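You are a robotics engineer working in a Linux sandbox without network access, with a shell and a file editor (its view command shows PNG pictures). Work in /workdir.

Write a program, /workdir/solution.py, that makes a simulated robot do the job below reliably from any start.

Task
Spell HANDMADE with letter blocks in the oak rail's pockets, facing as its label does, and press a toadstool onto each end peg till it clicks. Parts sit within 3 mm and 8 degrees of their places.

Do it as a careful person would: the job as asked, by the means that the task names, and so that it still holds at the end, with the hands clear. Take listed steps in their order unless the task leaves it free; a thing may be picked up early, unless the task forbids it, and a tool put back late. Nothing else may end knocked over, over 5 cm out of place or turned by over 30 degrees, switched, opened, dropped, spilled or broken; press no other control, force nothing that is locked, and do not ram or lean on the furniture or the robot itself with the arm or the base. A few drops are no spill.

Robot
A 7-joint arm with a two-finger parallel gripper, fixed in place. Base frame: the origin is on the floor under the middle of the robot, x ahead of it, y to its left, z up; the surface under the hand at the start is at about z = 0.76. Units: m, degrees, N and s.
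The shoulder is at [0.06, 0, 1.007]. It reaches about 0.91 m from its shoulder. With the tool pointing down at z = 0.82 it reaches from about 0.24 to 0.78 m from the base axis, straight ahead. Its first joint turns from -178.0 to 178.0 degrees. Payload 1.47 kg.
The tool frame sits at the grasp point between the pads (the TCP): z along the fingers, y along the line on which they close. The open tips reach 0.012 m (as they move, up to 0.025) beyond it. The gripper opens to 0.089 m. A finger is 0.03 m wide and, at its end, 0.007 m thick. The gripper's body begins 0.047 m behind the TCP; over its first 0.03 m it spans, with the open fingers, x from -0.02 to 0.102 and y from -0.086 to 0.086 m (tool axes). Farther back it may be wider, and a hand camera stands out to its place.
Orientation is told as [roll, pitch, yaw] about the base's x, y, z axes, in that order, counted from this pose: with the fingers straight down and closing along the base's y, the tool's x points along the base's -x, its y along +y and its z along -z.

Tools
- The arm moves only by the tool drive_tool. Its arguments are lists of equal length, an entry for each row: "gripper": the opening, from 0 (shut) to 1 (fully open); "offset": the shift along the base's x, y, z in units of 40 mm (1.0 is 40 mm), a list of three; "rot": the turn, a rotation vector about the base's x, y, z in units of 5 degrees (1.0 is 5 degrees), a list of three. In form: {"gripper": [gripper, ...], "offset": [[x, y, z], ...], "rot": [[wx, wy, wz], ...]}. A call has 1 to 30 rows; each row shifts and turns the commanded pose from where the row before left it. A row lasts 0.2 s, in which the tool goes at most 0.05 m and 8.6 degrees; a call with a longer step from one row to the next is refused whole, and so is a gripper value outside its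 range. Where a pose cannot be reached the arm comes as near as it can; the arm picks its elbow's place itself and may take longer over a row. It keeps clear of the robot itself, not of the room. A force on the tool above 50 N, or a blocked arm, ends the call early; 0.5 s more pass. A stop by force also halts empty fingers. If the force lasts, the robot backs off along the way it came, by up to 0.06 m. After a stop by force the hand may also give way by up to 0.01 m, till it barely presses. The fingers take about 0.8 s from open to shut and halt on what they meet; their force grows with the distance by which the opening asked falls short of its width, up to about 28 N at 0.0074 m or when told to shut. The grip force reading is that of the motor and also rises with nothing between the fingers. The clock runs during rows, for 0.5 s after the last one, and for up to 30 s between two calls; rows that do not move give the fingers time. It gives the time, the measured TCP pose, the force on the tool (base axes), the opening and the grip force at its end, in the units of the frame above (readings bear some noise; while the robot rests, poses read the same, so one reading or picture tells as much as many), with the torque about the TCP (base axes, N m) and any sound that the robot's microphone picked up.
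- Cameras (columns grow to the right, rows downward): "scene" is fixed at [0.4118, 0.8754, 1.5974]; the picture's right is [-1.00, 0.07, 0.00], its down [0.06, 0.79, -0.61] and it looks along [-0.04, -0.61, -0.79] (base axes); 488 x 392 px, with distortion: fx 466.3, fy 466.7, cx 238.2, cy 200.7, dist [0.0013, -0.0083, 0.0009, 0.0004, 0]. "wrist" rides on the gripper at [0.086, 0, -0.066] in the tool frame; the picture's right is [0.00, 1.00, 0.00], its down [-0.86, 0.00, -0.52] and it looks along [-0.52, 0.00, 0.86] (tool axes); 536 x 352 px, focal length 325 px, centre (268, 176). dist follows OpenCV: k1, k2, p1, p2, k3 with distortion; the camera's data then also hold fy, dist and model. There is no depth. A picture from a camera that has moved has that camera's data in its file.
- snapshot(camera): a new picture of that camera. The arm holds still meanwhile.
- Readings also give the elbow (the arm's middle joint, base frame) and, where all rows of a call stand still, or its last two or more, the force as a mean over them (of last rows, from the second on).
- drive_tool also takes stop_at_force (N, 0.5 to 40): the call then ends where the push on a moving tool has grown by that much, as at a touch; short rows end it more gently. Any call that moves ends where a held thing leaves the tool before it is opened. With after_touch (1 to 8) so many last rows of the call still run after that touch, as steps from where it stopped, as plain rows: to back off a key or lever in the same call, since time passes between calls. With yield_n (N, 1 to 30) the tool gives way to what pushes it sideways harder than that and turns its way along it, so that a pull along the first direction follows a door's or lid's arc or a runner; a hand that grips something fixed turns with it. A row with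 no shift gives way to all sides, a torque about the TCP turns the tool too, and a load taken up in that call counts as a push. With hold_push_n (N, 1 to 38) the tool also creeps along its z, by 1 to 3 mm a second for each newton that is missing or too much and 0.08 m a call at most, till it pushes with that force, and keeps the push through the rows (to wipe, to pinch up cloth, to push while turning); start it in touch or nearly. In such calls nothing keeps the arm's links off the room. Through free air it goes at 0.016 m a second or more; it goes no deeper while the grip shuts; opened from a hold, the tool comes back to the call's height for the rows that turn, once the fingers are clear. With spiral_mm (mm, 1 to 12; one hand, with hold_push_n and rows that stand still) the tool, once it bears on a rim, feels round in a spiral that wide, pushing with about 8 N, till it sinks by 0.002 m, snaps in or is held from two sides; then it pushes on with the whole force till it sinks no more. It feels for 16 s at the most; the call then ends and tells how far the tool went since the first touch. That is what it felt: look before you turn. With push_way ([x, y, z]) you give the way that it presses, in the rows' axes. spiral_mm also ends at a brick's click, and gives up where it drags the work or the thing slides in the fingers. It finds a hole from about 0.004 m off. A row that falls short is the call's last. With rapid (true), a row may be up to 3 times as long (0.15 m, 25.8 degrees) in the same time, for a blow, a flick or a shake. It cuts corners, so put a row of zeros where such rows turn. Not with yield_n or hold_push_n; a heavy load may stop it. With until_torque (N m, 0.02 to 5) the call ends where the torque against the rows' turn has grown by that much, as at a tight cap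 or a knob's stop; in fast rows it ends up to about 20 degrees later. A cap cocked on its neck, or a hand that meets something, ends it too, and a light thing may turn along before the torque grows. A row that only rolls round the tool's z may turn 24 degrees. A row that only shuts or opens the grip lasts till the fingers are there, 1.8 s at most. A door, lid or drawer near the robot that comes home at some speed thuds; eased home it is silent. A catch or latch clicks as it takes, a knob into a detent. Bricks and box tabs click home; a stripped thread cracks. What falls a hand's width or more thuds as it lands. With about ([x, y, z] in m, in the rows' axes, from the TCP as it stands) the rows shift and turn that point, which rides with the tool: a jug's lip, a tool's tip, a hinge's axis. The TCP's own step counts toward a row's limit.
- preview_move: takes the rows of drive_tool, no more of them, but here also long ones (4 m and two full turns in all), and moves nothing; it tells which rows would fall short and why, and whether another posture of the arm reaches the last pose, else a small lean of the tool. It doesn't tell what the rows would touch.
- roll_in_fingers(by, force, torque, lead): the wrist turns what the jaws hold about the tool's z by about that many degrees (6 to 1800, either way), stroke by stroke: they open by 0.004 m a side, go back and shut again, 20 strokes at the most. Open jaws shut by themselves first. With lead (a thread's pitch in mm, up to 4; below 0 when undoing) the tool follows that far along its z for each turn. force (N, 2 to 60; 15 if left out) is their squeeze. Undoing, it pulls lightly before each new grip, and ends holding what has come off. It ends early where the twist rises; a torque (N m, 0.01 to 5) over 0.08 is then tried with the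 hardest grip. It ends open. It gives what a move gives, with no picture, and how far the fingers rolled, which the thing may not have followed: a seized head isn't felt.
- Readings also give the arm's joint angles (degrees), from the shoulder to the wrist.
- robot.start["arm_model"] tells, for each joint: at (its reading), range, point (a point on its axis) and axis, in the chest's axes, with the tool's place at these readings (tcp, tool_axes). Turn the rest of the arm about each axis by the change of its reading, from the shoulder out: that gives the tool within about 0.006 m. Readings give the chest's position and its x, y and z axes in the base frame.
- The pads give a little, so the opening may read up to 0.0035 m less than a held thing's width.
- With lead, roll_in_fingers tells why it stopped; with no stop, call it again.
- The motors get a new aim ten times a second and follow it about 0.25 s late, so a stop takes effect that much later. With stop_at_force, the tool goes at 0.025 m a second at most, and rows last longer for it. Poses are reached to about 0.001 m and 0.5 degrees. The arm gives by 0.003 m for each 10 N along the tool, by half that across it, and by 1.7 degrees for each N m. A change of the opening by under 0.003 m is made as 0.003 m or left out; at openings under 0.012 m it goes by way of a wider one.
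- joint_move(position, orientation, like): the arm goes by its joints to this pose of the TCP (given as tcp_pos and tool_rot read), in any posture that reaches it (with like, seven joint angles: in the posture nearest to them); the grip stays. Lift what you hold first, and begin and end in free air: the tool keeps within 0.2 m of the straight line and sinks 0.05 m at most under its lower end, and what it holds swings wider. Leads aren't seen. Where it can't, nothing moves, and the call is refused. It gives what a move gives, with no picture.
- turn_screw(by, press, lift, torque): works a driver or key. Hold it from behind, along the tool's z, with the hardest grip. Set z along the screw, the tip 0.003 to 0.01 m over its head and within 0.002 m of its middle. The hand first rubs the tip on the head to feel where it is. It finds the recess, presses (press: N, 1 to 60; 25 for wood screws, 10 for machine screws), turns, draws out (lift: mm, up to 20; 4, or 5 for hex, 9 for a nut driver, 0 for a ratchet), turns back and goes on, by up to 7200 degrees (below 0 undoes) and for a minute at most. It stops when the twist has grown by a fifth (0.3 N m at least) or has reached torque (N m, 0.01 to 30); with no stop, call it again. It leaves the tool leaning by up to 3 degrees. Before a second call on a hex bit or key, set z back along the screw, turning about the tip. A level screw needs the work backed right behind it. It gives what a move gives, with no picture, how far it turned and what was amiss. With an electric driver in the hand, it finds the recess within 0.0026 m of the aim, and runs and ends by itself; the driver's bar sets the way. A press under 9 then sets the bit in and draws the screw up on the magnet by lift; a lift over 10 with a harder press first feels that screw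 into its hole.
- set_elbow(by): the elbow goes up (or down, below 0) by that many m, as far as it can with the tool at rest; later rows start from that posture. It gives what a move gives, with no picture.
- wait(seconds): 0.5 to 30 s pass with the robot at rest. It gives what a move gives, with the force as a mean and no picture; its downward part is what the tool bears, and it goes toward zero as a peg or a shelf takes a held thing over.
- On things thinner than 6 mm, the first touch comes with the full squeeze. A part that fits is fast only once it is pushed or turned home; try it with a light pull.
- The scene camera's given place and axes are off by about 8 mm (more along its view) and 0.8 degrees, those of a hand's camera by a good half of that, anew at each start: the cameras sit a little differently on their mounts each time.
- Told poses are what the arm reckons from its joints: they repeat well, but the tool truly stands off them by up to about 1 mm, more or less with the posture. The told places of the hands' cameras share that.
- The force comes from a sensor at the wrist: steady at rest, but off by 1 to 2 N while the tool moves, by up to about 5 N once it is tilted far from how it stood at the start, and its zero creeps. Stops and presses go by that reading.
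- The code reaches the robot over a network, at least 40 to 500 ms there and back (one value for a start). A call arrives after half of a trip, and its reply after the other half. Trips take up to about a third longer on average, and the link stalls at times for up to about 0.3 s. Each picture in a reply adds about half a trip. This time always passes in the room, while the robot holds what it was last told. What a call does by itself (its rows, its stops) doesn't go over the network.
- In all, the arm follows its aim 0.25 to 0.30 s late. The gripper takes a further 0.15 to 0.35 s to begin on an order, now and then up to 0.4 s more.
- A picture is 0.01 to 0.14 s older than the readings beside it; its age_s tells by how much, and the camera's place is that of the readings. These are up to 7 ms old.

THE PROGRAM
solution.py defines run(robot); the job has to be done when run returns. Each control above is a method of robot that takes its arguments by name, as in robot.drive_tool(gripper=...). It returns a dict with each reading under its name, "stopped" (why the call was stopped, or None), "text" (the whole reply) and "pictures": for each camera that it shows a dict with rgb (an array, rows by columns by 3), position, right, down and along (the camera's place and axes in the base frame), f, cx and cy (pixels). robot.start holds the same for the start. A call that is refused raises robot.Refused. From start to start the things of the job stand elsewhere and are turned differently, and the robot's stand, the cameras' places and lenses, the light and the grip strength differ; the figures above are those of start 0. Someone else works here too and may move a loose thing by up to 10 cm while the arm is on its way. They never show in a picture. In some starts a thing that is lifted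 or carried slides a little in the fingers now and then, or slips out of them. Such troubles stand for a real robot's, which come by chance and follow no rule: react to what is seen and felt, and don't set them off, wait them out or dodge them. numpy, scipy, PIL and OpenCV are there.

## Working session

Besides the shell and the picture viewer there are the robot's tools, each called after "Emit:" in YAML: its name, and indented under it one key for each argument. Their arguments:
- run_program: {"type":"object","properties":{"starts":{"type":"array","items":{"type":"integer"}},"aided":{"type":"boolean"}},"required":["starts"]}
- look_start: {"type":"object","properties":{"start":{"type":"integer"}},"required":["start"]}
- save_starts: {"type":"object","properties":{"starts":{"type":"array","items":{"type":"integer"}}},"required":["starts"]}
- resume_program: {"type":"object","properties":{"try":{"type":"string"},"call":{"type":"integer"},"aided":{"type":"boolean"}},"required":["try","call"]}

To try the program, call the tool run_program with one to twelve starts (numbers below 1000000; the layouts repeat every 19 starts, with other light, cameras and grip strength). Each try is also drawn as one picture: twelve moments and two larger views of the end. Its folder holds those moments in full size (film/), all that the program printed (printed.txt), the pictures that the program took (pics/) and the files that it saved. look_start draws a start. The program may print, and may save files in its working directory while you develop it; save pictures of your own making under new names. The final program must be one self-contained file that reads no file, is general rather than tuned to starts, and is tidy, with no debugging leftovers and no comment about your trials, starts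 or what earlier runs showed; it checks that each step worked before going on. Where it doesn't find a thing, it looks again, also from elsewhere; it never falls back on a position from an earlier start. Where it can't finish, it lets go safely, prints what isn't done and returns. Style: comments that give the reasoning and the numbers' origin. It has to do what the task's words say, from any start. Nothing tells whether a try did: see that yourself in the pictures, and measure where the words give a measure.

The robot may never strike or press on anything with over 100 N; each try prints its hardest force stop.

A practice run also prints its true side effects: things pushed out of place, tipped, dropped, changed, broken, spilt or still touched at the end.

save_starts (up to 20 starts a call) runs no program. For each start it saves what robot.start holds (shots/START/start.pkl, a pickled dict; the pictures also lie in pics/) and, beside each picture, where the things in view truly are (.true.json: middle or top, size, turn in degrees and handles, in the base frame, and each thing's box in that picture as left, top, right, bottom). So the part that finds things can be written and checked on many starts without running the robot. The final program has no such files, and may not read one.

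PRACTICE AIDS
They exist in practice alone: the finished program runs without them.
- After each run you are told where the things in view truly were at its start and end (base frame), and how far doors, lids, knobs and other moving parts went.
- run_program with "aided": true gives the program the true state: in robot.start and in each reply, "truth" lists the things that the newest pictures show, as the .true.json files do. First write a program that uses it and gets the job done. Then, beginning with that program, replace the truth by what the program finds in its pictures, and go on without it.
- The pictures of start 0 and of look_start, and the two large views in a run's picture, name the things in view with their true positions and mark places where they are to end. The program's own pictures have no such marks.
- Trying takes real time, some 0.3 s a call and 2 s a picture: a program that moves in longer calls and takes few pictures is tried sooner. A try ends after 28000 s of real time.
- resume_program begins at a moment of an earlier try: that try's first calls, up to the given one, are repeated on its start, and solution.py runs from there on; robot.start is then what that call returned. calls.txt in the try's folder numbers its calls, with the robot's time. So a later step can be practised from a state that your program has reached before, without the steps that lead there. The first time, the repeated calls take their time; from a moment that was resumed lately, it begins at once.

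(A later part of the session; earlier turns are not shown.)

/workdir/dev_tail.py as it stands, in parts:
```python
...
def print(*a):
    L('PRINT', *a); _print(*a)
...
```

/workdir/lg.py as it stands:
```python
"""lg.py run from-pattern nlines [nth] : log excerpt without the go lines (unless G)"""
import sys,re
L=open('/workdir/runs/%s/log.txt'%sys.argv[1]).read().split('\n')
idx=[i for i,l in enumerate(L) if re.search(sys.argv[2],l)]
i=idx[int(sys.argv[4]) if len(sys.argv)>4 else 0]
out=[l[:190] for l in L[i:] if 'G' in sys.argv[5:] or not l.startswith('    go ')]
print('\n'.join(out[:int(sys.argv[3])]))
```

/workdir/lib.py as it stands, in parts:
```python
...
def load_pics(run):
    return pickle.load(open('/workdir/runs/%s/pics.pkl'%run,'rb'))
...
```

Emit:
run_program:
  starts: [2,4,5,8,9,10,12,13]
  aided: true

```text
start 2: the program ran to its end; ended at 403 s after 184 calls; force stops 0; side effects: none; picture: runs/039_start2/film.png
truly, at the start (base frame, m): oak sign rail middle [0.322, 0.378, 0.785], turned -45.0 degrees; red letter block middle [0.453, 0.103, 0.785], turned -93.0 degrees; blue letter block middle [0.106, 0.544, 0.785], turned -87.0 degrees; green letter block middle [0.292, 0.295, 0.785], turned -163.0 degrees; orange letter block middle [0.57, 0.143, 0.785], turned 151.0 degrees; purple letter block middle [0.442, 0.354, 0.785], turned -137.0 degrees; blue letter block middle [0.339, 0.255, 0.785], turned 177.0 degrees; orange letter block middle [0.128, 0.396, 0.785], turned -105.0 degrees; pink letter block middle [0.271, 0.203, 0.785], turned 149.0 degrees; wooden toadstool middle [0.068, 0.617, 0.783], turned -92.0 degrees; wooden toadstool middle [0.366, 0.191, 0.783], turned -121.0 degrees; bag of carded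 green buttons middle [0.323, 0.585, 0.765], turned -31.0 degrees; teal letter block middle [0.191, 0.297, 0.785], turned -65.0 degrees; cream gift card middle [0.421, 0.477, 0.76], turned -31.0 degrees; black letter block middle [0.042, 0.523, 0.785], turned -39.0 degrees; bag of carded blue buttons middle [0.233, 0.693, 0.765], turned -50.0 degrees
truly, at the end (base frame, m): oak sign rail middle [0.322, 0.379, 0.785], turned -45.0 degrees; red letter block middle [0.453, 0.103, 0.785], turned -94.0 degrees; blue letter block middle [0.106, 0.544, 0.785], turned -87.0 degrees; green letter block middle [0.292, 0.295, 0.785], turned -163.0 degrees; orange letter block middle [0.57, 0.143, 0.785], turned 151.0 degrees; purple letter block middle [0.442, 0.354, 0.785], turned -137.0 degrees; blue letter block middle [0.339, 0.255, 0.785], turned 177.0 degrees; orange letter block middle [0.128, 0.396, 0.785], turned -105.0 degrees; pink letter block middle [0.271, 0.203, 0.785], turned 149.0 degrees; wooden toadstool middle [0.178, 0.522, 0.824], turned -77.0 degrees; wooden toadstool middle [0.465, 0.235, 0.824], turned -102.0 degrees; weighing bowl middle [0.64, 0.258, 0.783], turned -45.0 degrees; blue gift card middle [0.537, 0.389, 0.76], turned -54.0 degrees; cream gift card middle [0.421, 0.477, 0.76], turned -31.0 degrees; rubber stamp middle [0.689, 0.386, 0.799], turned -45.0 degrees; ink pad middle [0.62, 0.472, 0.768], turned -45.0 degrees
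toadstool: it slipped out of the fingers
toadstool: it slipped out of the fingers
toadstool: it slipped out of the fingers
toadstool: it doesn't stand as it should
toadstool: things aren't as they were last seen
RESULT [True, True]

start 4: the program ran to its end; ended at 608 s after 299 calls; force stops 1, the hardest at 50 N; side effects: none; picture: runs/039_start4/film.png
truly, at the start (base frame, m): oak sign rail middle [0.423, 0.356, 0.785], turned -46.0 degrees; red letter block middle [0.649, 0.142, 0.785], turned -16.0 degrees; blue letter block middle [0.322, 0.335, 0.785], turned 87.0 degrees; green letter block middle [0.421, 0.247, 0.785], turned 100.0 degrees; orange letter block middle [0.332, 0.206, 0.785], turned 106.0 degrees; purple letter block middle [0.206, 0.454, 0.785], turned -159.0 degrees; blue letter block middle [0.229, 0.377, 0.785], turned -6.0 degrees; orange letter block middle [0.586, 0.138, 0.785], turned -54.0 degrees; pink letter block middle [0.522, 0.365, 0.785], turned -164.0 degrees; wooden toadstool middle [0.142, 0.421, 0.783], turned -26.0 degrees; wooden toadstool middle [0.416, 0.16, 0.783], turned 159.0 degrees; black letter block middle [0.148, 0.488, 0.785], turned -39.0 degrees; teal letter block middle [0.297, 0.262, 0.785], turned -65.0 degrees
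truly, at the end (base frame, m): oak sign rail middle [0.423, 0.356, 0.785], turned -46.0 degrees; red letter block middle [0.649, 0.142, 0.785], turned -16.0 degrees; blue letter block middle [0.322, 0.335, 0.785], turned 87.0 degrees; green letter block middle [0.421, 0.247, 0.785], turned 100.0 degrees; orange letter block middle [0.332, 0.206, 0.785], turned 106.0 degrees; purple letter block middle [0.207, 0.455, 0.785], turned -162.0 degrees; blue letter block middle [0.229, 0.377, 0.785], turned -6.0 degrees; orange letter block middle [0.586, 0.138, 0.785], turned -54.0 degrees; pink letter block middle [0.522, 0.365, 0.785], turned -164.0 degrees; wooden toadstool middle [0.564, 0.21, 0.824], turned 147.0 degrees; blue gift card middle [0.643, 0.354, 0.76], turned -54.0 degrees; weighing bowl middle [0.746, 0.223, 0.783], turned -45.0 degrees; cream gift card middle [0.527, 0.442, 0.76], turned -31.0 degrees; rubber stamp middle [0.795, 0.35, 0.799], turned -45.0 degrees; ink pad middle [0.726, 0.436, 0.768], turned -45.0 degrees; teal letter block middle [0.297, 0.262, 0.785], turned -65.0 degrees
toadstool: it slipped out of the fingers
toadstool: it slipped out of the fingers
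toadstool: things aren't as they were last seen
toadstool: it slipped out of the fingers
toadstool: there is no room for the fingers
toadstool: it slipped out of the fingers
toadstool: things aren't as they were last seen
RESULT [True, True]

start 5: the program ran to its end; ended at 484 s after 218 calls; force stops 0; side effects: none; picture: runs/039_start5/film.png
truly, at the start (base frame, m): oak sign rail middle [0.293, 0.411, 0.785], turned -44.0 degrees; red letter block middle [0.397, 0.168, 0.785], turned -38.0 degrees; blue letter block middle [0.086, 0.51, 0.785], turned -141.0 degrees; green letter block middle [-0.035, 0.604, 0.785], turned 169.0 degrees; orange letter block middle [0.273, 0.214, 0.785], turned 141.0 degrees; purple letter block middle [0.091, 0.735, 0.785], turned -142.0 degrees; blue letter block middle [0.265, 0.306, 0.785], turned 131.0 degrees; orange letter block middle [0.217, 0.357, 0.785], turned -76.0 degrees; pink letter block middle [0.429, 0.379, 0.785], turned 106.0 degrees; wooden toadstool middle [0.132, 0.43, 0.783], turned 4.0 degrees; wooden toadstool middle [0.559, 0.173, 0.783], turned 110.0 degrees; black letter block middle [0.007, 0.559, 0.785], turned -39.0 degrees; teal letter block middle [0.155, 0.332, 0.785], turned -65.0 degrees; bag of carded green buttons middle [0.288, 0.62, 0.765], turned -31.0 degrees; bag of carded blue buttons middle [0.198, 0.728, 0.765], turned -50.0 degrees; cream gift card middle [0.385, 0.513, 0.76], turned -31.0 degrees
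truly, at the end (base frame, m): oak sign rail middle [0.293, 0.411, 0.785], turned -44.0 degrees; red letter block middle [0.397, 0.168, 0.785], turned -38.0 degrees; blue letter block middle [0.086, 0.511, 0.785], turned -139.0 degrees; green letter block middle [-0.035, 0.604, 0.785], turned 169.0 degrees; orange letter block middle [0.273, 0.214, 0.785], turned 141.0 degrees; purple letter block middle [0.091, 0.735, 0.785], turned -142.0 degrees; blue letter block middle [0.265, 0.306, 0.785], turned 131.0 degrees; orange letter block middle [0.217, 0.356, 0.785], turned -76.0 degrees; pink letter block middle [0.429, 0.379, 0.785], turned 106.0 degrees; wooden toadstool middle [0.222, 0.404, 0.781], turned 166.0 degrees; wooden toadstool middle [0.438, 0.269, 0.824], turned -175.0 degrees; teal letter block middle [0.155, 0.332, 0.785], turned -65.0 degrees; cream gift card middle [0.385, 0.513, 0.76], turned -31.0 degrees; bag of carded green buttons middle [0.288, 0.62, 0.765], turned -31.0 degrees; blue gift card middle [0.502, 0.424, 0.76], turned -54.0 degrees; black letter block middle [0.007, 0.559, 0.785], turned -39.0 degrees
toadstool: things aren't as they were last seen
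toadstool: it slipped out of the fingers
toadstool: it slipped out of the fingers
toadstool: it slipped out of the fingers
toadstool: it slipped out of the fingers
toadstool: no grasp was found
toadstool: no grasp was found
RESULT [False, True]

start 8: the program ran to its end; ended at 339 s after 157 calls; force stops 0; side effects: none; picture: runs/039_start8/film.png
truly, at the start (base frame, m): oak sign rail middle [0.357, 0.343, 0.785], turned -45.0 degrees; red letter block middle [0.417, 0.167, 0.785], turned -167.0 degrees; blue letter block middle [0.162, 0.576, 0.785], turned -150.0 degrees; green letter block middle [0.308, 0.291, 0.785], turned -32.0 degrees; orange letter block middle [0.524, 0.295, 0.785], turned -23.0 degrees; purple letter block middle [0.289, 0.222, 0.785], turned -145.0 degrees; blue letter block middle [0.37, 0.211, 0.785], turned 158.0 degrees; orange letter block middle [0.461, 0.338, 0.785], turned 51.0 degrees; pink letter block middle [0.467, 0.132, 0.785], turned -102.0 degrees; wooden toadstool middle [0.026, 0.525, 0.783], turned -140.0 degrees; wooden toadstool middle [0.561, 0.135, 0.783], turned -131.0 degrees; teal letter block middle [0.226, 0.262, 0.785], turned -65.0 degrees
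truly, at the end (base frame, m): oak sign rail middle [0.357, 0.343, 0.785], turned -45.0 degrees; red letter block middle [0.417, 0.167, 0.785], turned -167.0 degrees; blue letter block middle [0.162, 0.576, 0.785], turned -150.0 degrees; green letter block middle [0.308, 0.291, 0.785], turned -32.0 degrees; orange letter block middle [0.524, 0.295, 0.785], turned -23.0 degrees; purple letter block middle [0.289, 0.222, 0.785], turned -145.0 degrees; blue letter block middle [0.37, 0.211, 0.785], turned 158.0 degrees; orange letter block middle [0.461, 0.338, 0.785], turned 51.0 degrees; pink letter block middle [0.467, 0.132, 0.785], turned -102.0 degrees; wooden toadstool middle [0.213, 0.487, 0.824], turned -124.0 degrees; wooden toadstool middle [0.501, 0.2, 0.824], turned 103.0 degrees; weighing bowl middle [0.675, 0.223, 0.783], turned -45.0 degrees; blue gift card middle [0.573, 0.354, 0.76], turned -54.0 degrees; cream gift card middle [0.456, 0.442, 0.76], turned -31.0 degrees; rubber stamp middle [0.725, 0.35, 0.799], turned -45.0 degrees; ink pad middle [0.655, 0.436, 0.768], turned -45.0 degrees
toadstool: it slipped out of the fingers
toadstool: the fingers didn't close on it as they should
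toadstool: it slipped out of the fingers
RESULT [True, True]

start 9: the program ran to its end; ended at 641 s after 310 calls; force stops 0; side effects: none; picture: runs/039_start9/film.png
truly, at the start (base frame, m): oak sign rail middle [0.284, 0.401, 0.785], turned -45.0 degrees; red letter block middle [0.245, 0.246, 0.785], turned 125.0 degrees; blue letter block middle [0.1, 0.468, 0.785], turned 136.0 degrees; green letter block middle [-0.031, 0.612, 0.785], turned 14.0 degrees; orange letter block middle [0.297, 0.198, 0.785], turned 101.0 degrees; purple letter block middle [0.412, 0.398, 0.785], turned -47.0 degrees; blue letter block middle [0.482, 0.345, 0.785], turned -113.0 degrees; orange letter block middle [0.197, 0.37, 0.785], turned 69.0 degrees; pink letter block middle [0.516, 0.198, 0.785], turned -151.0 degrees; wooden toadstool middle [0.092, 0.601, 0.783], turned -71.0 degrees; wooden toadstool middle [0.464, 0.114, 0.783], turned -99.0 degrees; teal letter block middle [0.155, 0.332, 0.785], turned -65.0 degrees; weighing bowl middle [0.604, 0.294, 0.783], turned -45.0 degrees
truly, at the end (base frame, m): oak sign rail middle [0.285, 0.401, 0.785], turned -45.0 degrees; red letter block middle [0.245, 0.246, 0.785], turned 125.0 degrees; blue letter block middle [0.1, 0.468, 0.785], turned 136.0 degrees; green letter block middle [-0.031, 0.612, 0.785], turned 14.0 degrees; orange letter block middle [0.297, 0.198, 0.785], turned 101.0 degrees; purple letter block middle [0.412, 0.398, 0.785], turned -47.0 degrees; blue letter block middle [0.482, 0.345, 0.785], turned -113.0 degrees; orange letter block middle [0.197, 0.37, 0.785], turned 69.0 degrees; pink letter block middle [0.516, 0.198, 0.785], turned -151.0 degrees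; wooden toadstool middle [0.14, 0.543, 0.824], turned -132.0 degrees; wooden toadstool middle [0.429, 0.258, 0.824], turned 164.0 degrees; blue gift card middle [0.502, 0.424, 0.76], turned -54.0 degrees; weighing bowl middle [0.643, 0.3, 0.783], turned -63.0 degrees; cream gift card middle [0.385, 0.513, 0.76], turned -31.0 degrees; rubber stamp middle [0.654, 0.421, 0.799], turned -45.0 degrees; teal letter block middle [0.155, 0.332, 0.785], turned -65.0 degrees
toadstool: things aren't as they were last seen
toadstool: it slipped out of the fingers
toadstool: it slipped out of the fingers
toadstool: it slipped out of the fingers
toadstool: things aren't as they were last seen
toadstool: the fingers didn't close on it as they should
toadstool: things aren't as they were last seen
toadstool: something is in the way
RESULT [True, True]

start 10: the program ran to its end; ended at 302 s after 142 calls; force stops 0; side effects: none; picture: runs/039_start10/film.png
truly, at the start (base frame, m): oak sign rail middle [0.4, 0.375, 0.785], turned -44.0 degrees; red letter block middle [0.574, 0.08, 0.785], turned 6.0 degrees; blue letter block middle [0.273, 0.374, 0.785], turned -168.0 degrees; green letter block middle [0.405, 0.186, 0.785], turned -104.0 degrees; orange letter block middle [0.328, 0.235, 0.785], turned 33.0 degrees; purple letter block middle [0.163, 0.583, 0.785], turned -148.0 degrees; blue letter block middle [0.529, 0.35, 0.785], turned -34.0 degrees; orange letter block middle [0.122, 0.429, 0.785], turned -132.0 degrees; pink letter block middle [0.622, 0.188, 0.785], turned 57.0 degrees; wooden toadstool middle [0.202, 0.353, 0.783], turned 149.0 degrees; wooden toadstool middle [0.517, 0.135, 0.783], turned -132.0 degrees; teal letter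 block middle [0.262, 0.297, 0.785], turned -65.0 degrees; black letter block middle [0.113, 0.523, 0.785], turned -39.0 degrees; bag of carded green buttons middle [0.394, 0.585, 0.765], turned -31.0 degrees; cream gift card middle [0.491, 0.477, 0.76], turned -31.0 degrees; bag of carded blue buttons middle [0.304, 0.693, 0.765], turned -50.0 degrees
truly, at the end (base frame, m): oak sign rail middle [0.4, 0.375, 0.785], turned -44.0 degrees; red letter block middle [0.574, 0.08, 0.785], turned 6.0 degrees; blue letter block middle [0.273, 0.374, 0.785], turned -168.0 degrees; green letter block middle [0.405, 0.186, 0.785], turned -104.0 degrees; orange letter block middle [0.328, 0.235, 0.785], turned 33.0 degrees; purple letter block middle [0.164, 0.584, 0.785], turned -153.0 degrees; blue letter block middle [0.529, 0.35, 0.785], turned -34.0 degrees; orange letter block middle [0.122, 0.429, 0.785], turned -132.0 degrees; pink letter block middle [0.622, 0.188, 0.785], turned 57.0 degrees; wooden toadstool middle [0.108, 0.57, 0.778], turned 89.0 degrees; wooden toadstool middle [0.254, 0.517, 0.824], turned 104.0 degrees; black letter block middle [0.113, 0.523, 0.785], turned -39.0 degrees; bag of carded blue buttons middle [0.304, 0.693, 0.765], turned -50.0 degrees; bag of carded green buttons middle [0.394, 0.585, 0.765], turned -31.0 degrees; bag of carded red buttons middle [0.279, 0.81, 0.765], turned -41.0 degrees; teal letter block middle [0.262, 0.297, 0.785], turned -65.0 degrees
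toadstool: it slipped out of the fingers
toadstool: it slipped out of the fingers
toadstool: things aren't as they were last seen
toadstool: no grasp was found
toadstool: things aren't as they were last seen
toadstool: no grasp was found
toadstool: no grasp was found
RESULT [True, False]

start 12: the program ran to its end; ended at 426 s after 199 calls; force stops 0; side effects: none; picture: runs/039_start12/film.png
truly, at the start (base frame, m): oak sign rail middle [0.384, 0.397, 0.785], turned -46.0 degrees; red letter block middle [0.206, 0.415, 0.785], turned -130.0 degrees; blue letter block middle [0.128, 0.691, 0.785], turned -138.0 degrees; green letter block middle [0.315, 0.238, 0.785], turned 2.0 degrees; orange letter block middle [0.332, 0.321, 0.785], turned -29.0 degrees; purple letter block middle [0.118, 0.581, 0.785], turned 120.0 degrees; blue letter block middle [0.41, 0.256, 0.785], turned -1.0 degrees; orange letter block middle [0.135, 0.497, 0.785], turned 119.0 degrees; pink letter block middle [0.621, 0.134, 0.785], turned -8.0 degrees; wooden toadstool middle [0.045, 0.512, 0.783], turned -178.0 degrees; wooden toadstool middle [0.496, 0.048, 0.783], turned 19.0 degrees; teal letter block middle [0.226, 0.332, 0.785], turned -65.0 degrees; blue gift card middle [0.573, 0.424, 0.76], turned -54.0 degrees; cream gift card middle [0.456, 0.513, 0.76], turned -31.0 degrees; weighing bowl middle [0.675, 0.294, 0.783], turned -45.0 degrees
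truly, at the end (base frame, m): oak sign rail middle [0.385, 0.397, 0.785], turned -47.0 degrees; red letter block middle [0.206, 0.415, 0.785], turned -130.0 degrees; blue letter block middle [0.128, 0.691, 0.785], turned -138.0 degrees; green letter block middle [0.315, 0.238, 0.785], turned 2.0 degrees; orange letter block middle [0.332, 0.321, 0.785], turned -29.0 degrees; purple letter block middle [0.115, 0.583, 0.785], turned 115.0 degrees; blue letter block middle [0.41, 0.256, 0.785], turned -1.0 degrees; orange letter block middle [0.136, 0.496, 0.785], turned 121.0 degrees; pink letter block middle [0.621, 0.134, 0.785], turned -8.0 degrees; wooden toadstool middle [0.245, 0.545, 0.824], turned -155.0 degrees; wooden toadstool middle [0.524, 0.25, 0.824], turned -132.0 degrees; weighing bowl middle [0.675, 0.294, 0.783], turned -45.0 degrees; blue gift card middle [0.573, 0.424, 0.76], turned -54.0 degrees; rubber stamp middle [0.725, 0.421, 0.799], turned -45.0 degrees; ink pad middle [0.655, 0.507, 0.768], turned -45.0 degrees; cream gift card middle [0.456, 0.513, 0.76], turned -31.0 degrees
toadstool: it slipped out of the fingers
toadstool: it slipped out of the fingers
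toadstool: the fingers didn't close on it as they should
toadstool: it slipped out of the fingers
toadstool: it slipped out of the fingers
RESULT [True, True]

start 13: the program ran to its end; ended at 446 s after 230 calls; force stops 0; side effects: none; picture: runs/039_start13/film.png
truly, at the start (base frame, m): oak sign rail middle [0.401, 0.491, 0.785], turned -45.0 degrees; red letter block middle [0.555, 0.465, 0.785], turned 88.0 degrees; blue letter block middle [0.224, 0.512, 0.785], turned 63.0 degrees; green letter block middle [0.41, 0.377, 0.785], turned -142.0 degrees; orange letter block middle [0.579, 0.204, 0.785], turned -158.0 degrees; purple letter block middle [0.24, 0.74, 0.785], turned -64.0 degrees; blue letter block middle [0.469, 0.325, 0.785], turned -55.0 degrees; orange letter block middle [0.286, 0.481, 0.785], turned -23.0 degrees; pink letter block middle [0.414, 0.284, 0.785], turned -102.0 degrees; wooden toadstool middle [0.115, 0.574, 0.783], turned 127.0 degrees; wooden toadstool middle [0.651, 0.278, 0.783], turned -151.0 degrees; teal letter block middle [0.297, 0.403, 0.785], turned -65.0 degrees; black letter block middle [0.148, 0.629, 0.785], turned -39.0 degrees
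truly, at the end (base frame, m): oak sign rail middle [0.401, 0.492, 0.785], turned -45.0 degrees; red letter block middle [0.555, 0.465, 0.785], turned 88.0 degrees; green letter block middle [0.41, 0.377, 0.785], turned -142.0 degrees; orange letter block middle [0.58, 0.204, 0.785], turned -157.0 degrees; purple letter block middle [0.24, 0.74, 0.785], turned -64.0 degrees; blue letter block middle [0.469, 0.325, 0.785], turned -55.0 degrees; pink letter block middle [0.414, 0.284, 0.785], turned -102.0 degrees; wooden toadstool middle [0.257, 0.634, 0.824], turned -160.0 degrees; wooden toadstool middle [0.546, 0.349, 0.824], turned 146.0 degrees; blue gift card middle [0.643, 0.495, 0.76], turned -54.0 degrees; weighing bowl middle [0.746, 0.364, 0.783], turned -45.0 degrees; cream gift card middle [0.527, 0.584, 0.76], turned -31.0 degrees; teal letter block middle [0.297, 0.403, 0.785], turned -65.0 degrees; ink pad middle [0.726, 0.578, 0.768], turned -45.0 degrees; rubber stamp middle [0.795, 0.492, 0.799], turned -45.0 degrees; bag of carded green buttons middle [0.429, 0.691, 0.765], turned -31.0 degrees
toadstool: it slipped out of the fingers
toadstool: it slipped out of the fingers
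toadstool: it slipped out of the fingers
toadstool: it slipped out of the fingers
RESULT [True, True]
```

```bash
cd /workdir; for f in runs/039*/log.txt; do awk -v F=$f '/ PICK toadstool.*tilt 1[2-8][0-9]->/{print substr(F,6,12), substr($0,1,200); n=26; next} / PICK /{n=0} n>0{ if ($0 ~ /PRINT|held toad|FIT|stopped in.*limit/) print "      ", substr($0,1,200); n--}' $f; done | sed 's/\[[^]]*\]\[[^]]*\]//g' | head -70; echo; grep -n "passed its limit" runs/039*/log.txt | cut -c1-250; python3 lg.py 039_start9 "didn't close" 75 0 | cut -c1-170 | grep -v railfit
```

```text
039_start10/  PICK toadstool  lean 45->55 w 0.022 0.038 tilt 180->80 goal  None cpu 20
           held toadstool slid [-4.3  1.5 -3. ] [ 0.1  0.1 -0.1] share 0.69 err [-1.2 -0.3  0. ] yaw 95/142 tilt 180/177
           held toadstool slid [-0.4 -1.3 -0.4] [-0.1  5.4  0.1] share 0.87 err [-0.7 -0.4 -0.3] yaw 38/-77 tilt 74/83
           held toadstool slid [-0.2  0.1  0.3] [-0.   0.5  0. ] share 0.84 err [ 0.1 -0.4 -0.1] yaw 48/-84 tilt 79/89
          FIT release toadstool  moved [2.  0.7 0.2] share 0.85 n 117 err [-0.5 -0.7 -0.5] yaw 80/-91 tilt 88/94
039_start13/  PICK toadstool  lean 40->60 w 0.022 0.038 tilt 180->80 goal  None cpu 20
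           held toadstool slid [-3.4 -0.4 -3. ] [-0. -0.  0.] share 0.51 err [-1.2 -0.4 -0.3] yaw 87/-126 tilt 180/179
           held toadstool slid [-0.9  0.9 -0.1] [-0.2  9.7  0.3] share 0.83 err [-0.3  0.1 -0.9] yaw -126/78 tilt 71/80
           held toadstool slid [-0.  -0.3 -0.4] [-0.  -1.1  0. ] share 0.74 err [-1.1  0.4 -0.5] yaw -112/82 tilt 81/90
          FIT release toadstool  moved [1.8 0.2 0.2] share 0.84 n 114 err [-1.4  0.9 -0.5] yaw -102/85 tilt 88/94
039_start13/  PICK toadstool  lean 45->55 w 0.022 0.038 tilt 180->80 goal  None cpu 34
           held toadstool slid [-5.6  0.6 -3. ] [ 0.1  0.3 -0.1] share 0.27 err [-0.8  3.7 -0.2] yaw -47/17 tilt 180/177
           held toadstool slid [ 2.8 -2.3 -1.1] [ 0.   0.7 -0. ] share 0.70 err [-2.   1.3 -1. ] yaw -157/-167 tilt 79/80
           held toadstool slid [ 0.7 -0.1 -0.2] [ 0.2  7.  -0.3] share 0.70 err [-1.7  1.6 -0.6] yaw -152/-167 tilt 74/82
          FIT release toadstool  moved [-1.3  1.5 -0.1] share 0.78 n 107 err [-1.1  0.5 -0.8] yaw -162/-162 tilt 88/94
039_start13/  PICK toadstool  lean 45->47 w 0.022 0.038 tilt 171->80 goal  None cpu 43
           held toadstool slid [-3.9  0.6 -2.3] [ 0.1  0.1 -0.1] share 0.29 err [0.3 2.5 0.7] yaw -105/152 tilt 171/171
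           held toadstool slid [ 2.7 -2.9 -0.4] [ 0.3  4.1 -0.3] share 0.84 err [-1.8  0.9  0.7] yaw -142/12 tilt 76/80
           held toadstool slid [-0.   0.7 -0. ] [ 0.   0.1 -0. ] share 0.86 err [-1.7  0.3  0.8] yaw -148/14 tilt 80/84
          FIT release toadstool  moved [0.4 3.  0.4] share 0.81 n 112 err [-0.9  1.1 -0.3] yaw -159/16 tilt 87/94
039_start2/l  PICK toadstool  lean 35->44 w 0.022 0.038 tilt 159->80 goal  None cpu 18
           held toadstool slid [-1.2  0.2 -0.1] [ 0.3  0.2 -0.4] share 0.46 err [ 0.2 -0.7  1.3] yaw 53/-119 tilt 159/159
           held toadstool slid [ 0.2 -1.6 -0.9] [-0.   4.8 -0. ] share 0.84 err [ 0.7 -1.3  1.7] yaw -87/91 tilt 75/79
           held toadstool slid [ 0.3 -0.1  0.3] [-0.  -0.1 -0.2] share 0.81 err [ 1.2 -1.9  1.7] yaw -87/92 tilt 80/85
          FIT release toadstool  moved [4.7 0.2 0.3] share 0.72 n 99 err [ 1.3 -1.5  0.8] yaw -88/90 tilt 77/71
039_start2/l  PICK toadstool  lean 5->38 w 0.022 0.038 tilt 123->80 goal  None cpu 32
           held toadstool slid [-0.3  1.3  0. ] [0.2 0.2 0.4] share 0.68 err [ 0.8 -1.6  0.6] yaw -20/129 tilt 123/123
           held toadstool slid [ 4.5 -2.  -2.5] [-0.   2.3 -0. ] share 0.76 err [ 1.8 -4.2 -0.3] yaw -157/30 tilt 83/80
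           held toadstool slid [ 2.9 -0.3 -1.9] [ 0.  -0.1  0.1] share 0.70 err [ 3.8 -7.3 -0.4] yaw -159/31 tilt 80/78
          FIT release toadstool  moved [-1.8 -2.7 -0.4] share 0.40 n 53 err [ 3.2 -2.2  1.1] yaw -155/24 tilt 70/72
       PRINT toadstool: it doesn't stand as it should
039_start4/l  PICK toadstool  lean 40->60 w 0.022 0.038 tilt 180->80 goal  None cpu 21
           held toadstool slid [-2.8  0.4 -3.3] [-0.  -0.1  0. ] share 0.62 err [ 0.9 -1.3  0.6] yaw 147/-136 tilt 180/179
           held toadstool slid [ 7.2 -0.4  3.2] [-0.2  2.9  0.3] share 0.71 err [-0.8 -0.1  3.5] yaw 94/77 tilt 77/82
           held toadstool slid [-0.6  0.1 -0.2] [-0.1  1.   0.1] share 0.74 err [-1.3 -0.3  2.7] yaw 93/78 tilt 79/83
          FIT release toadstool  moved [3.3 2.  0.1] share 0.82 n 107 err [ 1.3  0.1 -0.2] yaw 88/95 tilt 91/94
039_start4/l  PICK toadstool  lean 40->60 w 0.022 0.038 tilt 180->80 goal  None cpu 43
           held toadstool slid [-4.  -0.9 -3.2] [ 0.1  0.2 -0.1] share 0.51 err [1.1 2.2 0.3] yaw -90/7 tilt 180/179
           held toadstool slid [ 2.4  2.4 -0.4] [ 0.1 10.5 -0.1] share 0.72 err [ 0.8  1.  -0.2] yaw -105/-172 tilt 70/80
           held toadstool slid [-0.2 -0.4  0.2] [ 0. -1. -0.] share 0.69 err [ 0.8  0.5 -0.1] yaw -129/-168 tilt 81/91
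          FIT release toadstool  moved [ 0.5 -0.2  0.1] share 0.84 n 112 err [ 0.9 -0.6 -0.1] yaw -157/-167 tilt 88/94
039_start4/l  PICK toadstool  lean 45->55 w 0.022 0.038 tilt 180->80 goal  None cpu 54
           go t=418.3 n=1  tcp [541.3  72.3 816. ] F [-0.4, -0.4, 0.1] w 0.0216 J [-65 -64 -56]  stopped in row 1: the force on the tool passed its limit at 50 N (the readings are from after the stop); the c
           held toadstool slid [-3.8  0.5 -3.3] [ 0.1  0.4 -0.1] share 0.62 err [-0.4  0.7  1.3] yaw 130/-113 tilt 180/176
           held toadstool slid [4.3 0.1 0.1] [-0.2 -2.2  0.2] share 0.75 err [ 1.4 -1.   2.8] yaw -29/-176 tilt 82/80
           held toadstool slid [ 0.8  0.3 -0.2] [-0.1 -3.5  0.1] share 0.81 err [ 1.5 -0.5  2.8] yaw -24/-176 tilt 84/78
          FIT release toadstool  moved [1.2 1.3 0.1] share 0.87 n 116 err [ 1.1  0.  -0.2] yaw -36/-173 tilt 80/86
039_start8/l  PICK toadstool  lean 45->55 w 0.022 0.038 tilt 180->80 goal  None cpu 23
           held toadstool slid [-3.7  0.5 -2.5] [ 0.  -0.1 -0. ] share 0.65 err [-0.1  2.1  0.8] yaw 116/-66 tilt 180/179
           held toadstool slid [ 2.  -1.3 -0.4] [ 0.  0. -0.] share 0.77 err [-1.   1.   0.1] yaw 17/-162 tilt 80/79
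           held toadstool slid [ 0.5  0.5 -0.3] [ 0.  0. -0.] share 0.76 err [-0.4  0.5  0.6] yaw 17/-162 tilt 80/79
          FIT release toadstool  moved [ 1.6  4.9 -0. ] share 0.75 n 95 err [-0.6  1.7 -0.8] yaw 15/-168 tilt 88/94
039_start9/l  PICK toadstool  lean 65->35 w 0.022 0.038 tilt 180->80 goal  None cpu 20
           held toadstool slid [ 3.9  0.5 -1.7] [-0.1  0.1 -0.1] share 0.76 err [ 1.8 -0.2 -0. ] yaw 74/142 tilt 180/179
           held toadstool slid [ 2.5 -0.5 -0.4] [-0.1  1.9 -0.2] share 0.84 err [ 2.1 -0.9  0.1] yaw -104/102 tilt 82/80
           held toadstool slid [-0.9 -0.4 -0.2] [-0.  0. -0.] share 0.86 err [ 1.3 -0.6 -0.3] yaw -107/105 tilt 80/78
          FIT release toadstool  moved [ 2.1 -3.1 -0.3] share 0.85 n 109 err [ 2. -1.  1.] yaw -119/106 tilt 72/72
039_start9/l  PICK toadstool  lean 45->55 w 0.022 0.038 tilt 180->80 goal  None cpu 30
           held toadstool slid [-3.6  0.2 -3.2] [ 0.1  0.1 -0.1] share 0.38 err [ 3.3 -2.4  0.8] yaw 34/88 tilt 180/180
           held toadstool slid [ 5.1  0.9 -3.6] [ 0.2 -2.2 -0.2] share 0.77 err [ 0.4 -0.6  2.4] yaw -81/-90 tilt 82/80
           held toadstool slid [-0.  -0.1 -0. ] [ 0.  -0.1 -0. ] share 0.70 err [ 0.8 -0.8  1.8] yaw -80/-92 tilt 80/77
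          FIT release toadstool  moved [ 3.4 -2.8  0. ] share 0.84 n 111 err [ 2.3 -0.6 -0.6] yaw -82/-81 tilt 89/94
039_start9/l  PICK toadstool  lean 40->60 w 0.022 0.038 tilt 180->80 goal  None cpu 47
           held toadstool slid [-5.   1.  -3.1] [ 0.1  0.  -0.1] share 0.38 err [ 0.7 -3.5  0. ] yaw 150/2 tilt 180/177
           held toadstool slid [ 1.  -0.2 -0.5] [ 0.  11.6 -0. ] share 0.80 err [ 1.   1.2 -1.7] yaw -153/20 tilt 69/80
           held toadstool slid [-0.7  0.  -0.2] [-0. -0.  0.] share 0.76 err [ 1.   0.1 -2.2] yaw -156/23 tilt 80/91
          FIT release toadstool  moved [0.6 0.6 0.2] share 0.77 n 103 err [ 2.   0.3 -0.5] yaw -157/22 tilt 88/94
039_start9/l  PICK toadstool  lean 45->55 w 0.022 0.038 tilt 180->80 goal  None cpu 67
           held toadstool slid [-5.   0.4 -2.9] [-0.   0.2  0. ] share 0.63 err [ 2.5 -1.   0.8] yaw 29/100 tilt 180/174
           held toadstool slid [0.3 1.4 2.9] [ 0.  10.6 -0. ] share 0.76 err [ 1.6 -1.   0.7] yaw 138/104 tilt 69/75

runs/039_start4/log.txt:341:    go t=418.3 n=1  tcp [541.3  72.3 816. ] F [-0.4, -0.4, 0.1] w 0.0216 J [-65 -64 -56]  stopped in row 1: the force on the tool passed its limit at 50 N (the readings are from after the stop); the c
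PRINT toadstool: the fingers didn't close on it as they should
 PUT_BACK
FILL 9 toadstool cpu 54
 PICK toadstool [380.1  97.6 -20.4][ 71.3 -83.7 -94.4] lean 30->63 w 0.038 0.054 tilt 93->0 goal [380.   97.5 -16.5][  0.   0. 180.] None cpu 54
  PIC 66 wrist
    GONE toadstool None [380.1  97.6 -20.4][ 71.3 -83.7 -94.4]
PRINT toadstool: things aren't as they were last seen
 PUT_BACK
FILL 9 toadstool cpu 55
 SEARCH
  PIC 67 wrist
 EXAMINE
  PIC 68 wrist
  PIC 69 wrist
    IDENTIFIED toadstool None [380.2  98.  -19.9][ 68.1 -84.9 -91.4] err [ 2.1 -0.6  0.9] yaw -157/22 tilt 93/94
 PICK toadstool [380.2  98.  -19.9][ 68.1 -84.9 -91.4] lean 5->8 w 0.022 0.038 tilt 93->80 goal [379.9  97.6 -21.5][65.5 50.3 44.4] None cpu 59
  PIC 70 wrist
  PIC 71 wrist
    held toadstool slid [0.5 0.1 0.4] [ 0.   0.1 -0.1] share 0.60 err [ 1.1 -2.   0.6] yaw -158/23 tilt 93/94
 SET_DOWN
  PIC 72 wrist
    held toadstool slid [-4.4  1.9  2.6] [-0.   8.8 -0.4] share 0.81 err [ 1.2 -1.5 -1.3] yaw 20/-161 tilt 89/81
PRINT toadstool: something is in the way
 PUT_BACK
 FIND_RAIL_AGAIN
  PIC 73 wrist
  PIC 74 wrist
  PIC 75 wrist
FILL 8 toadstool cpu 62
 SEARCH
  PIC 76 wrist
 EXAMINE
  PIC 77 wrist
  PIC 78 wrist
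    IDENTIFIED toadstool None [-316.3    3.2  -20.3][-144.4 -107.5    0. ] err [ 1.9 -0.9  0.2] yaw 29/104 tilt 180/180
 PICK toadstool [-316.3    3.2  -20.3][-144.4 -107.5    0. ] lean 45->55 w 0.022 0.038 tilt 180->80 goal [-366.9 -165.9  -21.2][ -72.6  -73.  -118.4] None cpu 67
  PIC 79 wrist
  PIC 80 wrist
    held toadstool slid [-5.   0.4 -2.9] [-0.   0.2  0. ] share 0.63 err [ 2.5 -1.   0.8] yaw 29/100 tilt 180/174
 SET_DOWN
  PIC 81 wrist
    held toadstool slid [0.3 1.4 2.9] [ 0.  10.6 -0. ] share 0.76 err [ 1.6 -1.   0.7] yaw 138/104 tilt 69/75
  PIC 82 wrist
    held toadstool slid [ 0.2 -0.6 -0.4] [ 0.3  0.1 -0.4] share 0.76 err [ 1.7 -0.6  1. ] yaw 123/106 tilt 80/86
 RELEASE
  PIC 83 wrist
   FIT release toadstool [-367.4 -169.8  -21.2][ -68.1  -68.  -123. ] moved [-3.1 -2.5  0. ] share 0.79 n 100 err [ 0.9 -1.1  1.3] yaw 131/103 tilt 74/72
FILL 8 toadstool cpu 69
 PICK toadstool [-244.3 -166.2  -16.1][-0.   0.   0.2] lean 0->0 w 0.038 0.054 tilt 0->0 goal [-203.     0.    23.5][  0.   0. -40.] 8 cpu 70
  PIC 84 wrist
  PIC 85 wrist
```

```bash
cd /workdir && cat > t46.py <<'E'
from lib import *
P=load_pics('039_start9'); last=None
for n,p in enumerate(P):
    b=[t for t in p['truth'] or [] if 'bowl' in t['name']]
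    if b and (b[0]['centre'],b[0]['yaw'])!=last: last=(b[0]['centre'],b[0]['yaw']); print(n,b[0])
    elif b: print(n,end=' ')
E
python3 t46.py; python3 lg.py 039_start9 "PICK toadstool.*lean 40->60" 48 0 G | cut -c1-175 | grep -v railfit
```

```text
0 {'name': 'weighing bowl', 'centre': [0.604, 0.294, 0.783], 'size': [0.12, 0.117, 0.046], 'yaw': -45.0, 'tilt': 0, 'foot_top_z': [0.76, 0.806]}
2 3 8 9 47 48 49 50 51 52 53 54 55 56 {'name': 'weighing bowl', 'centre': [0.611, 0.297, 0.783], 'size': [0.12, 0.117, 0.046], 'yaw': -39.0, 'tilt': 0, 'foot_top_z': [0.76, 0.806]}
57 58 59 60 61 62 63 64 65 {'name': 'weighing bowl', 'centre': [0.622, 0.29, 0.783], 'size': [0.12, 0.117, 0.046], 'yaw': -42.0, 'tilt': 0, 'foot_top_z': [0.76, 0.806]}
66 67 68 69 70 71 72 73 {'name': 'weighing bowl', 'centre': [0.643, 0.3, 0.783], 'size': [0.12, 0.117, 0.046], 'yaw': -63.0, 'tilt': 0, 'foot_top_z': [0.76, 0.806]}
96 97 98  PICK toadstool [279.5  58.8 -20.4][  22.8 -178.5    0. ] lean 40->60 w 0.022 0.038 tilt 180->80 goal [379.5  97.8 -21.5][ 33.4 -82.  -78.2] None cpu 47
    go t=351.5 n=25  tcp [534.2 297.9 865.2] F [-1.3, 0.9, 1.5] w 0.0377 J [ 11 -30 -32]  
  PIC 55 wrist
    go t=356.1 n=16 {'stop_at_force': 3.5} tcp [527.4 256.  816. ] F [-1.3, 0.8, 1.6] w 0.0377 J [ 11 -31 -29]  
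    go t=357.6 n=1  tcp [527.3 256.1 816. ] F [-1.0, 0.8, 1.7] w 0.0218 J [ 11 -31 -29]  
  PIC 56 wrist
    held toadstool slid [-5.   1.  -3.1] [ 0.1  0.  -0.1] share 0.38 err [ 0.7 -3.5  0. ] yaw 150/2 tilt 180/177
    go t=360.2 n=8  tcp [527.  256.7 909.8] F [-0.9, 1.1, 1.5] w 0.0218 J [ 11 -30 -34] held [280.6  57.1  79. ][  22.8 -178.4    0.1] 
 SET_DOWN
    go t=364.0 n=15  tcp [635.5 172.2 910.3] F [3.3, 3.9, 1.3] w 0.0218 J [  36   30 -116] held [380.4  98.  103.3][ 33.2 -82.2 -78.4] 
  PIC 57 wrist
    held toadstool slid [ 1.  -0.2 -0.5] [ 0.  11.6 -0. ] share 0.80 err [ 1.   1.2 -1.7] yaw -153/20 tilt 69/80
    go t=370.7 n=25 {'stop_at_force': 3.5} tcp [633.  174.5 798.6] F [2.7, 3.0, 0.6] w 0.0218 J [  31   23 -119] held [378.4  96.6 -13.6][ 33.2 -81.9 -77.7] 
  PIC 58 wrist
    held toadstool slid [-0.7  0.  -0.2] [-0. -0.  0.] share 0.76 err [ 1.   0.1 -2.2] yaw -156/23 tilt 80/91
    go t=373.6 n=18 {'stop_at_force': 3.5} tcp [633.7 174.8 789.1] F [2.6, 3.1, 1.0] w 0.0218 J [  31   23 -120] held [379.2  97.  -23.6][ 33.3 -82.  -77.6] stopped in row 8: 
 RELEASE
    go t=375.1 n=1  tcp [633.7 174.8 789.2] F [2.8, 3.1, 0.9] w 0.0348 J [  31   23 -120]  
    go t=377.0 n=6  tcp [650.2 128.6 831.9] F [2.8, 3.1, 1.0] w 0.0348 J [  30   22 -119]  
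  PIC 59 wrist
   FIT release toadstool [379.5  98.6 -21.3][ 38.2 -88.1 -73.1] moved [0.6 0.6 0.2] share 0.77 n 103 err [ 2.   0.3 -0.5] yaw -157/22 tilt 88/94
FILL 9 toadstool cpu 49
 PICK toadstool [379.5  98.6 -21.3][ 38.2 -88.1 -73.1] lean 40->48 w 0.038 0.054 tilt 88->0 goal [379.2  97.9 -16.5][  0.   0. 180.] None cpu 50
    go t=382.2 n=17  tcp [605.7 252.3 844.8] F [-1.5, 0.2, 1.3] w 0.054 J [  8 -45 -54]  
  PIC 60 wrist
    GONE toadstool None [379.5  98.6 -21.3][ 38.2 -88.1 -73.1]
PRINT toadstool: things aren't as they were last seen
 PUT_BACK
FILL 9 toadstool cpu 50
 SEARCH
    go t=386.1 n=11  tcp [ 602.8  225.5 1000.4] F [0.7, 1.3, 0.6] w 0.0888 J [  24   -1 -112]  
  PIC 61 wrist
 EXAMINE
    go t=388.4 n=4  tcp [604.6 223.8 893.7] F [0.3, 0.6, 0.2] w 0.0888 J [  23  -11 -117]  
  PIC 62 wrist
    go t=396.0 n=30  tcp [617.3 193.1 894.4] F [0.0, 0.6, 0.4] w 0.0888 J [-16   8 103]  
    go t=397.3 n=3  tcp [618.1 191.5 893.2] F [0.1, 0.5, 0.5] w 0.0888 J [-18   9 118]  
  PIC 63 wrist
    IDENTIFIED toadstool None [380.   98.1 -20.3][ 71.4 -83.4 -94.2] err [ 2.  -0.4  0.4] yaw -157/22 tilt 93/94
 PICK toadstool [380.   98.1 -20.3][ 71.4 -83.4 -94.2] lean 55->38 w 0.038 0.054 tilt 93->0 goal [379.8  97.6 -16.5][  0.   0. 180.] None cpu 53
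    go t=402.4 n=12  tcp [600.8 263.  828.2] F [-1.4, 0.6, 1.9] w 0.0536 J [-26 -31 123]  
```

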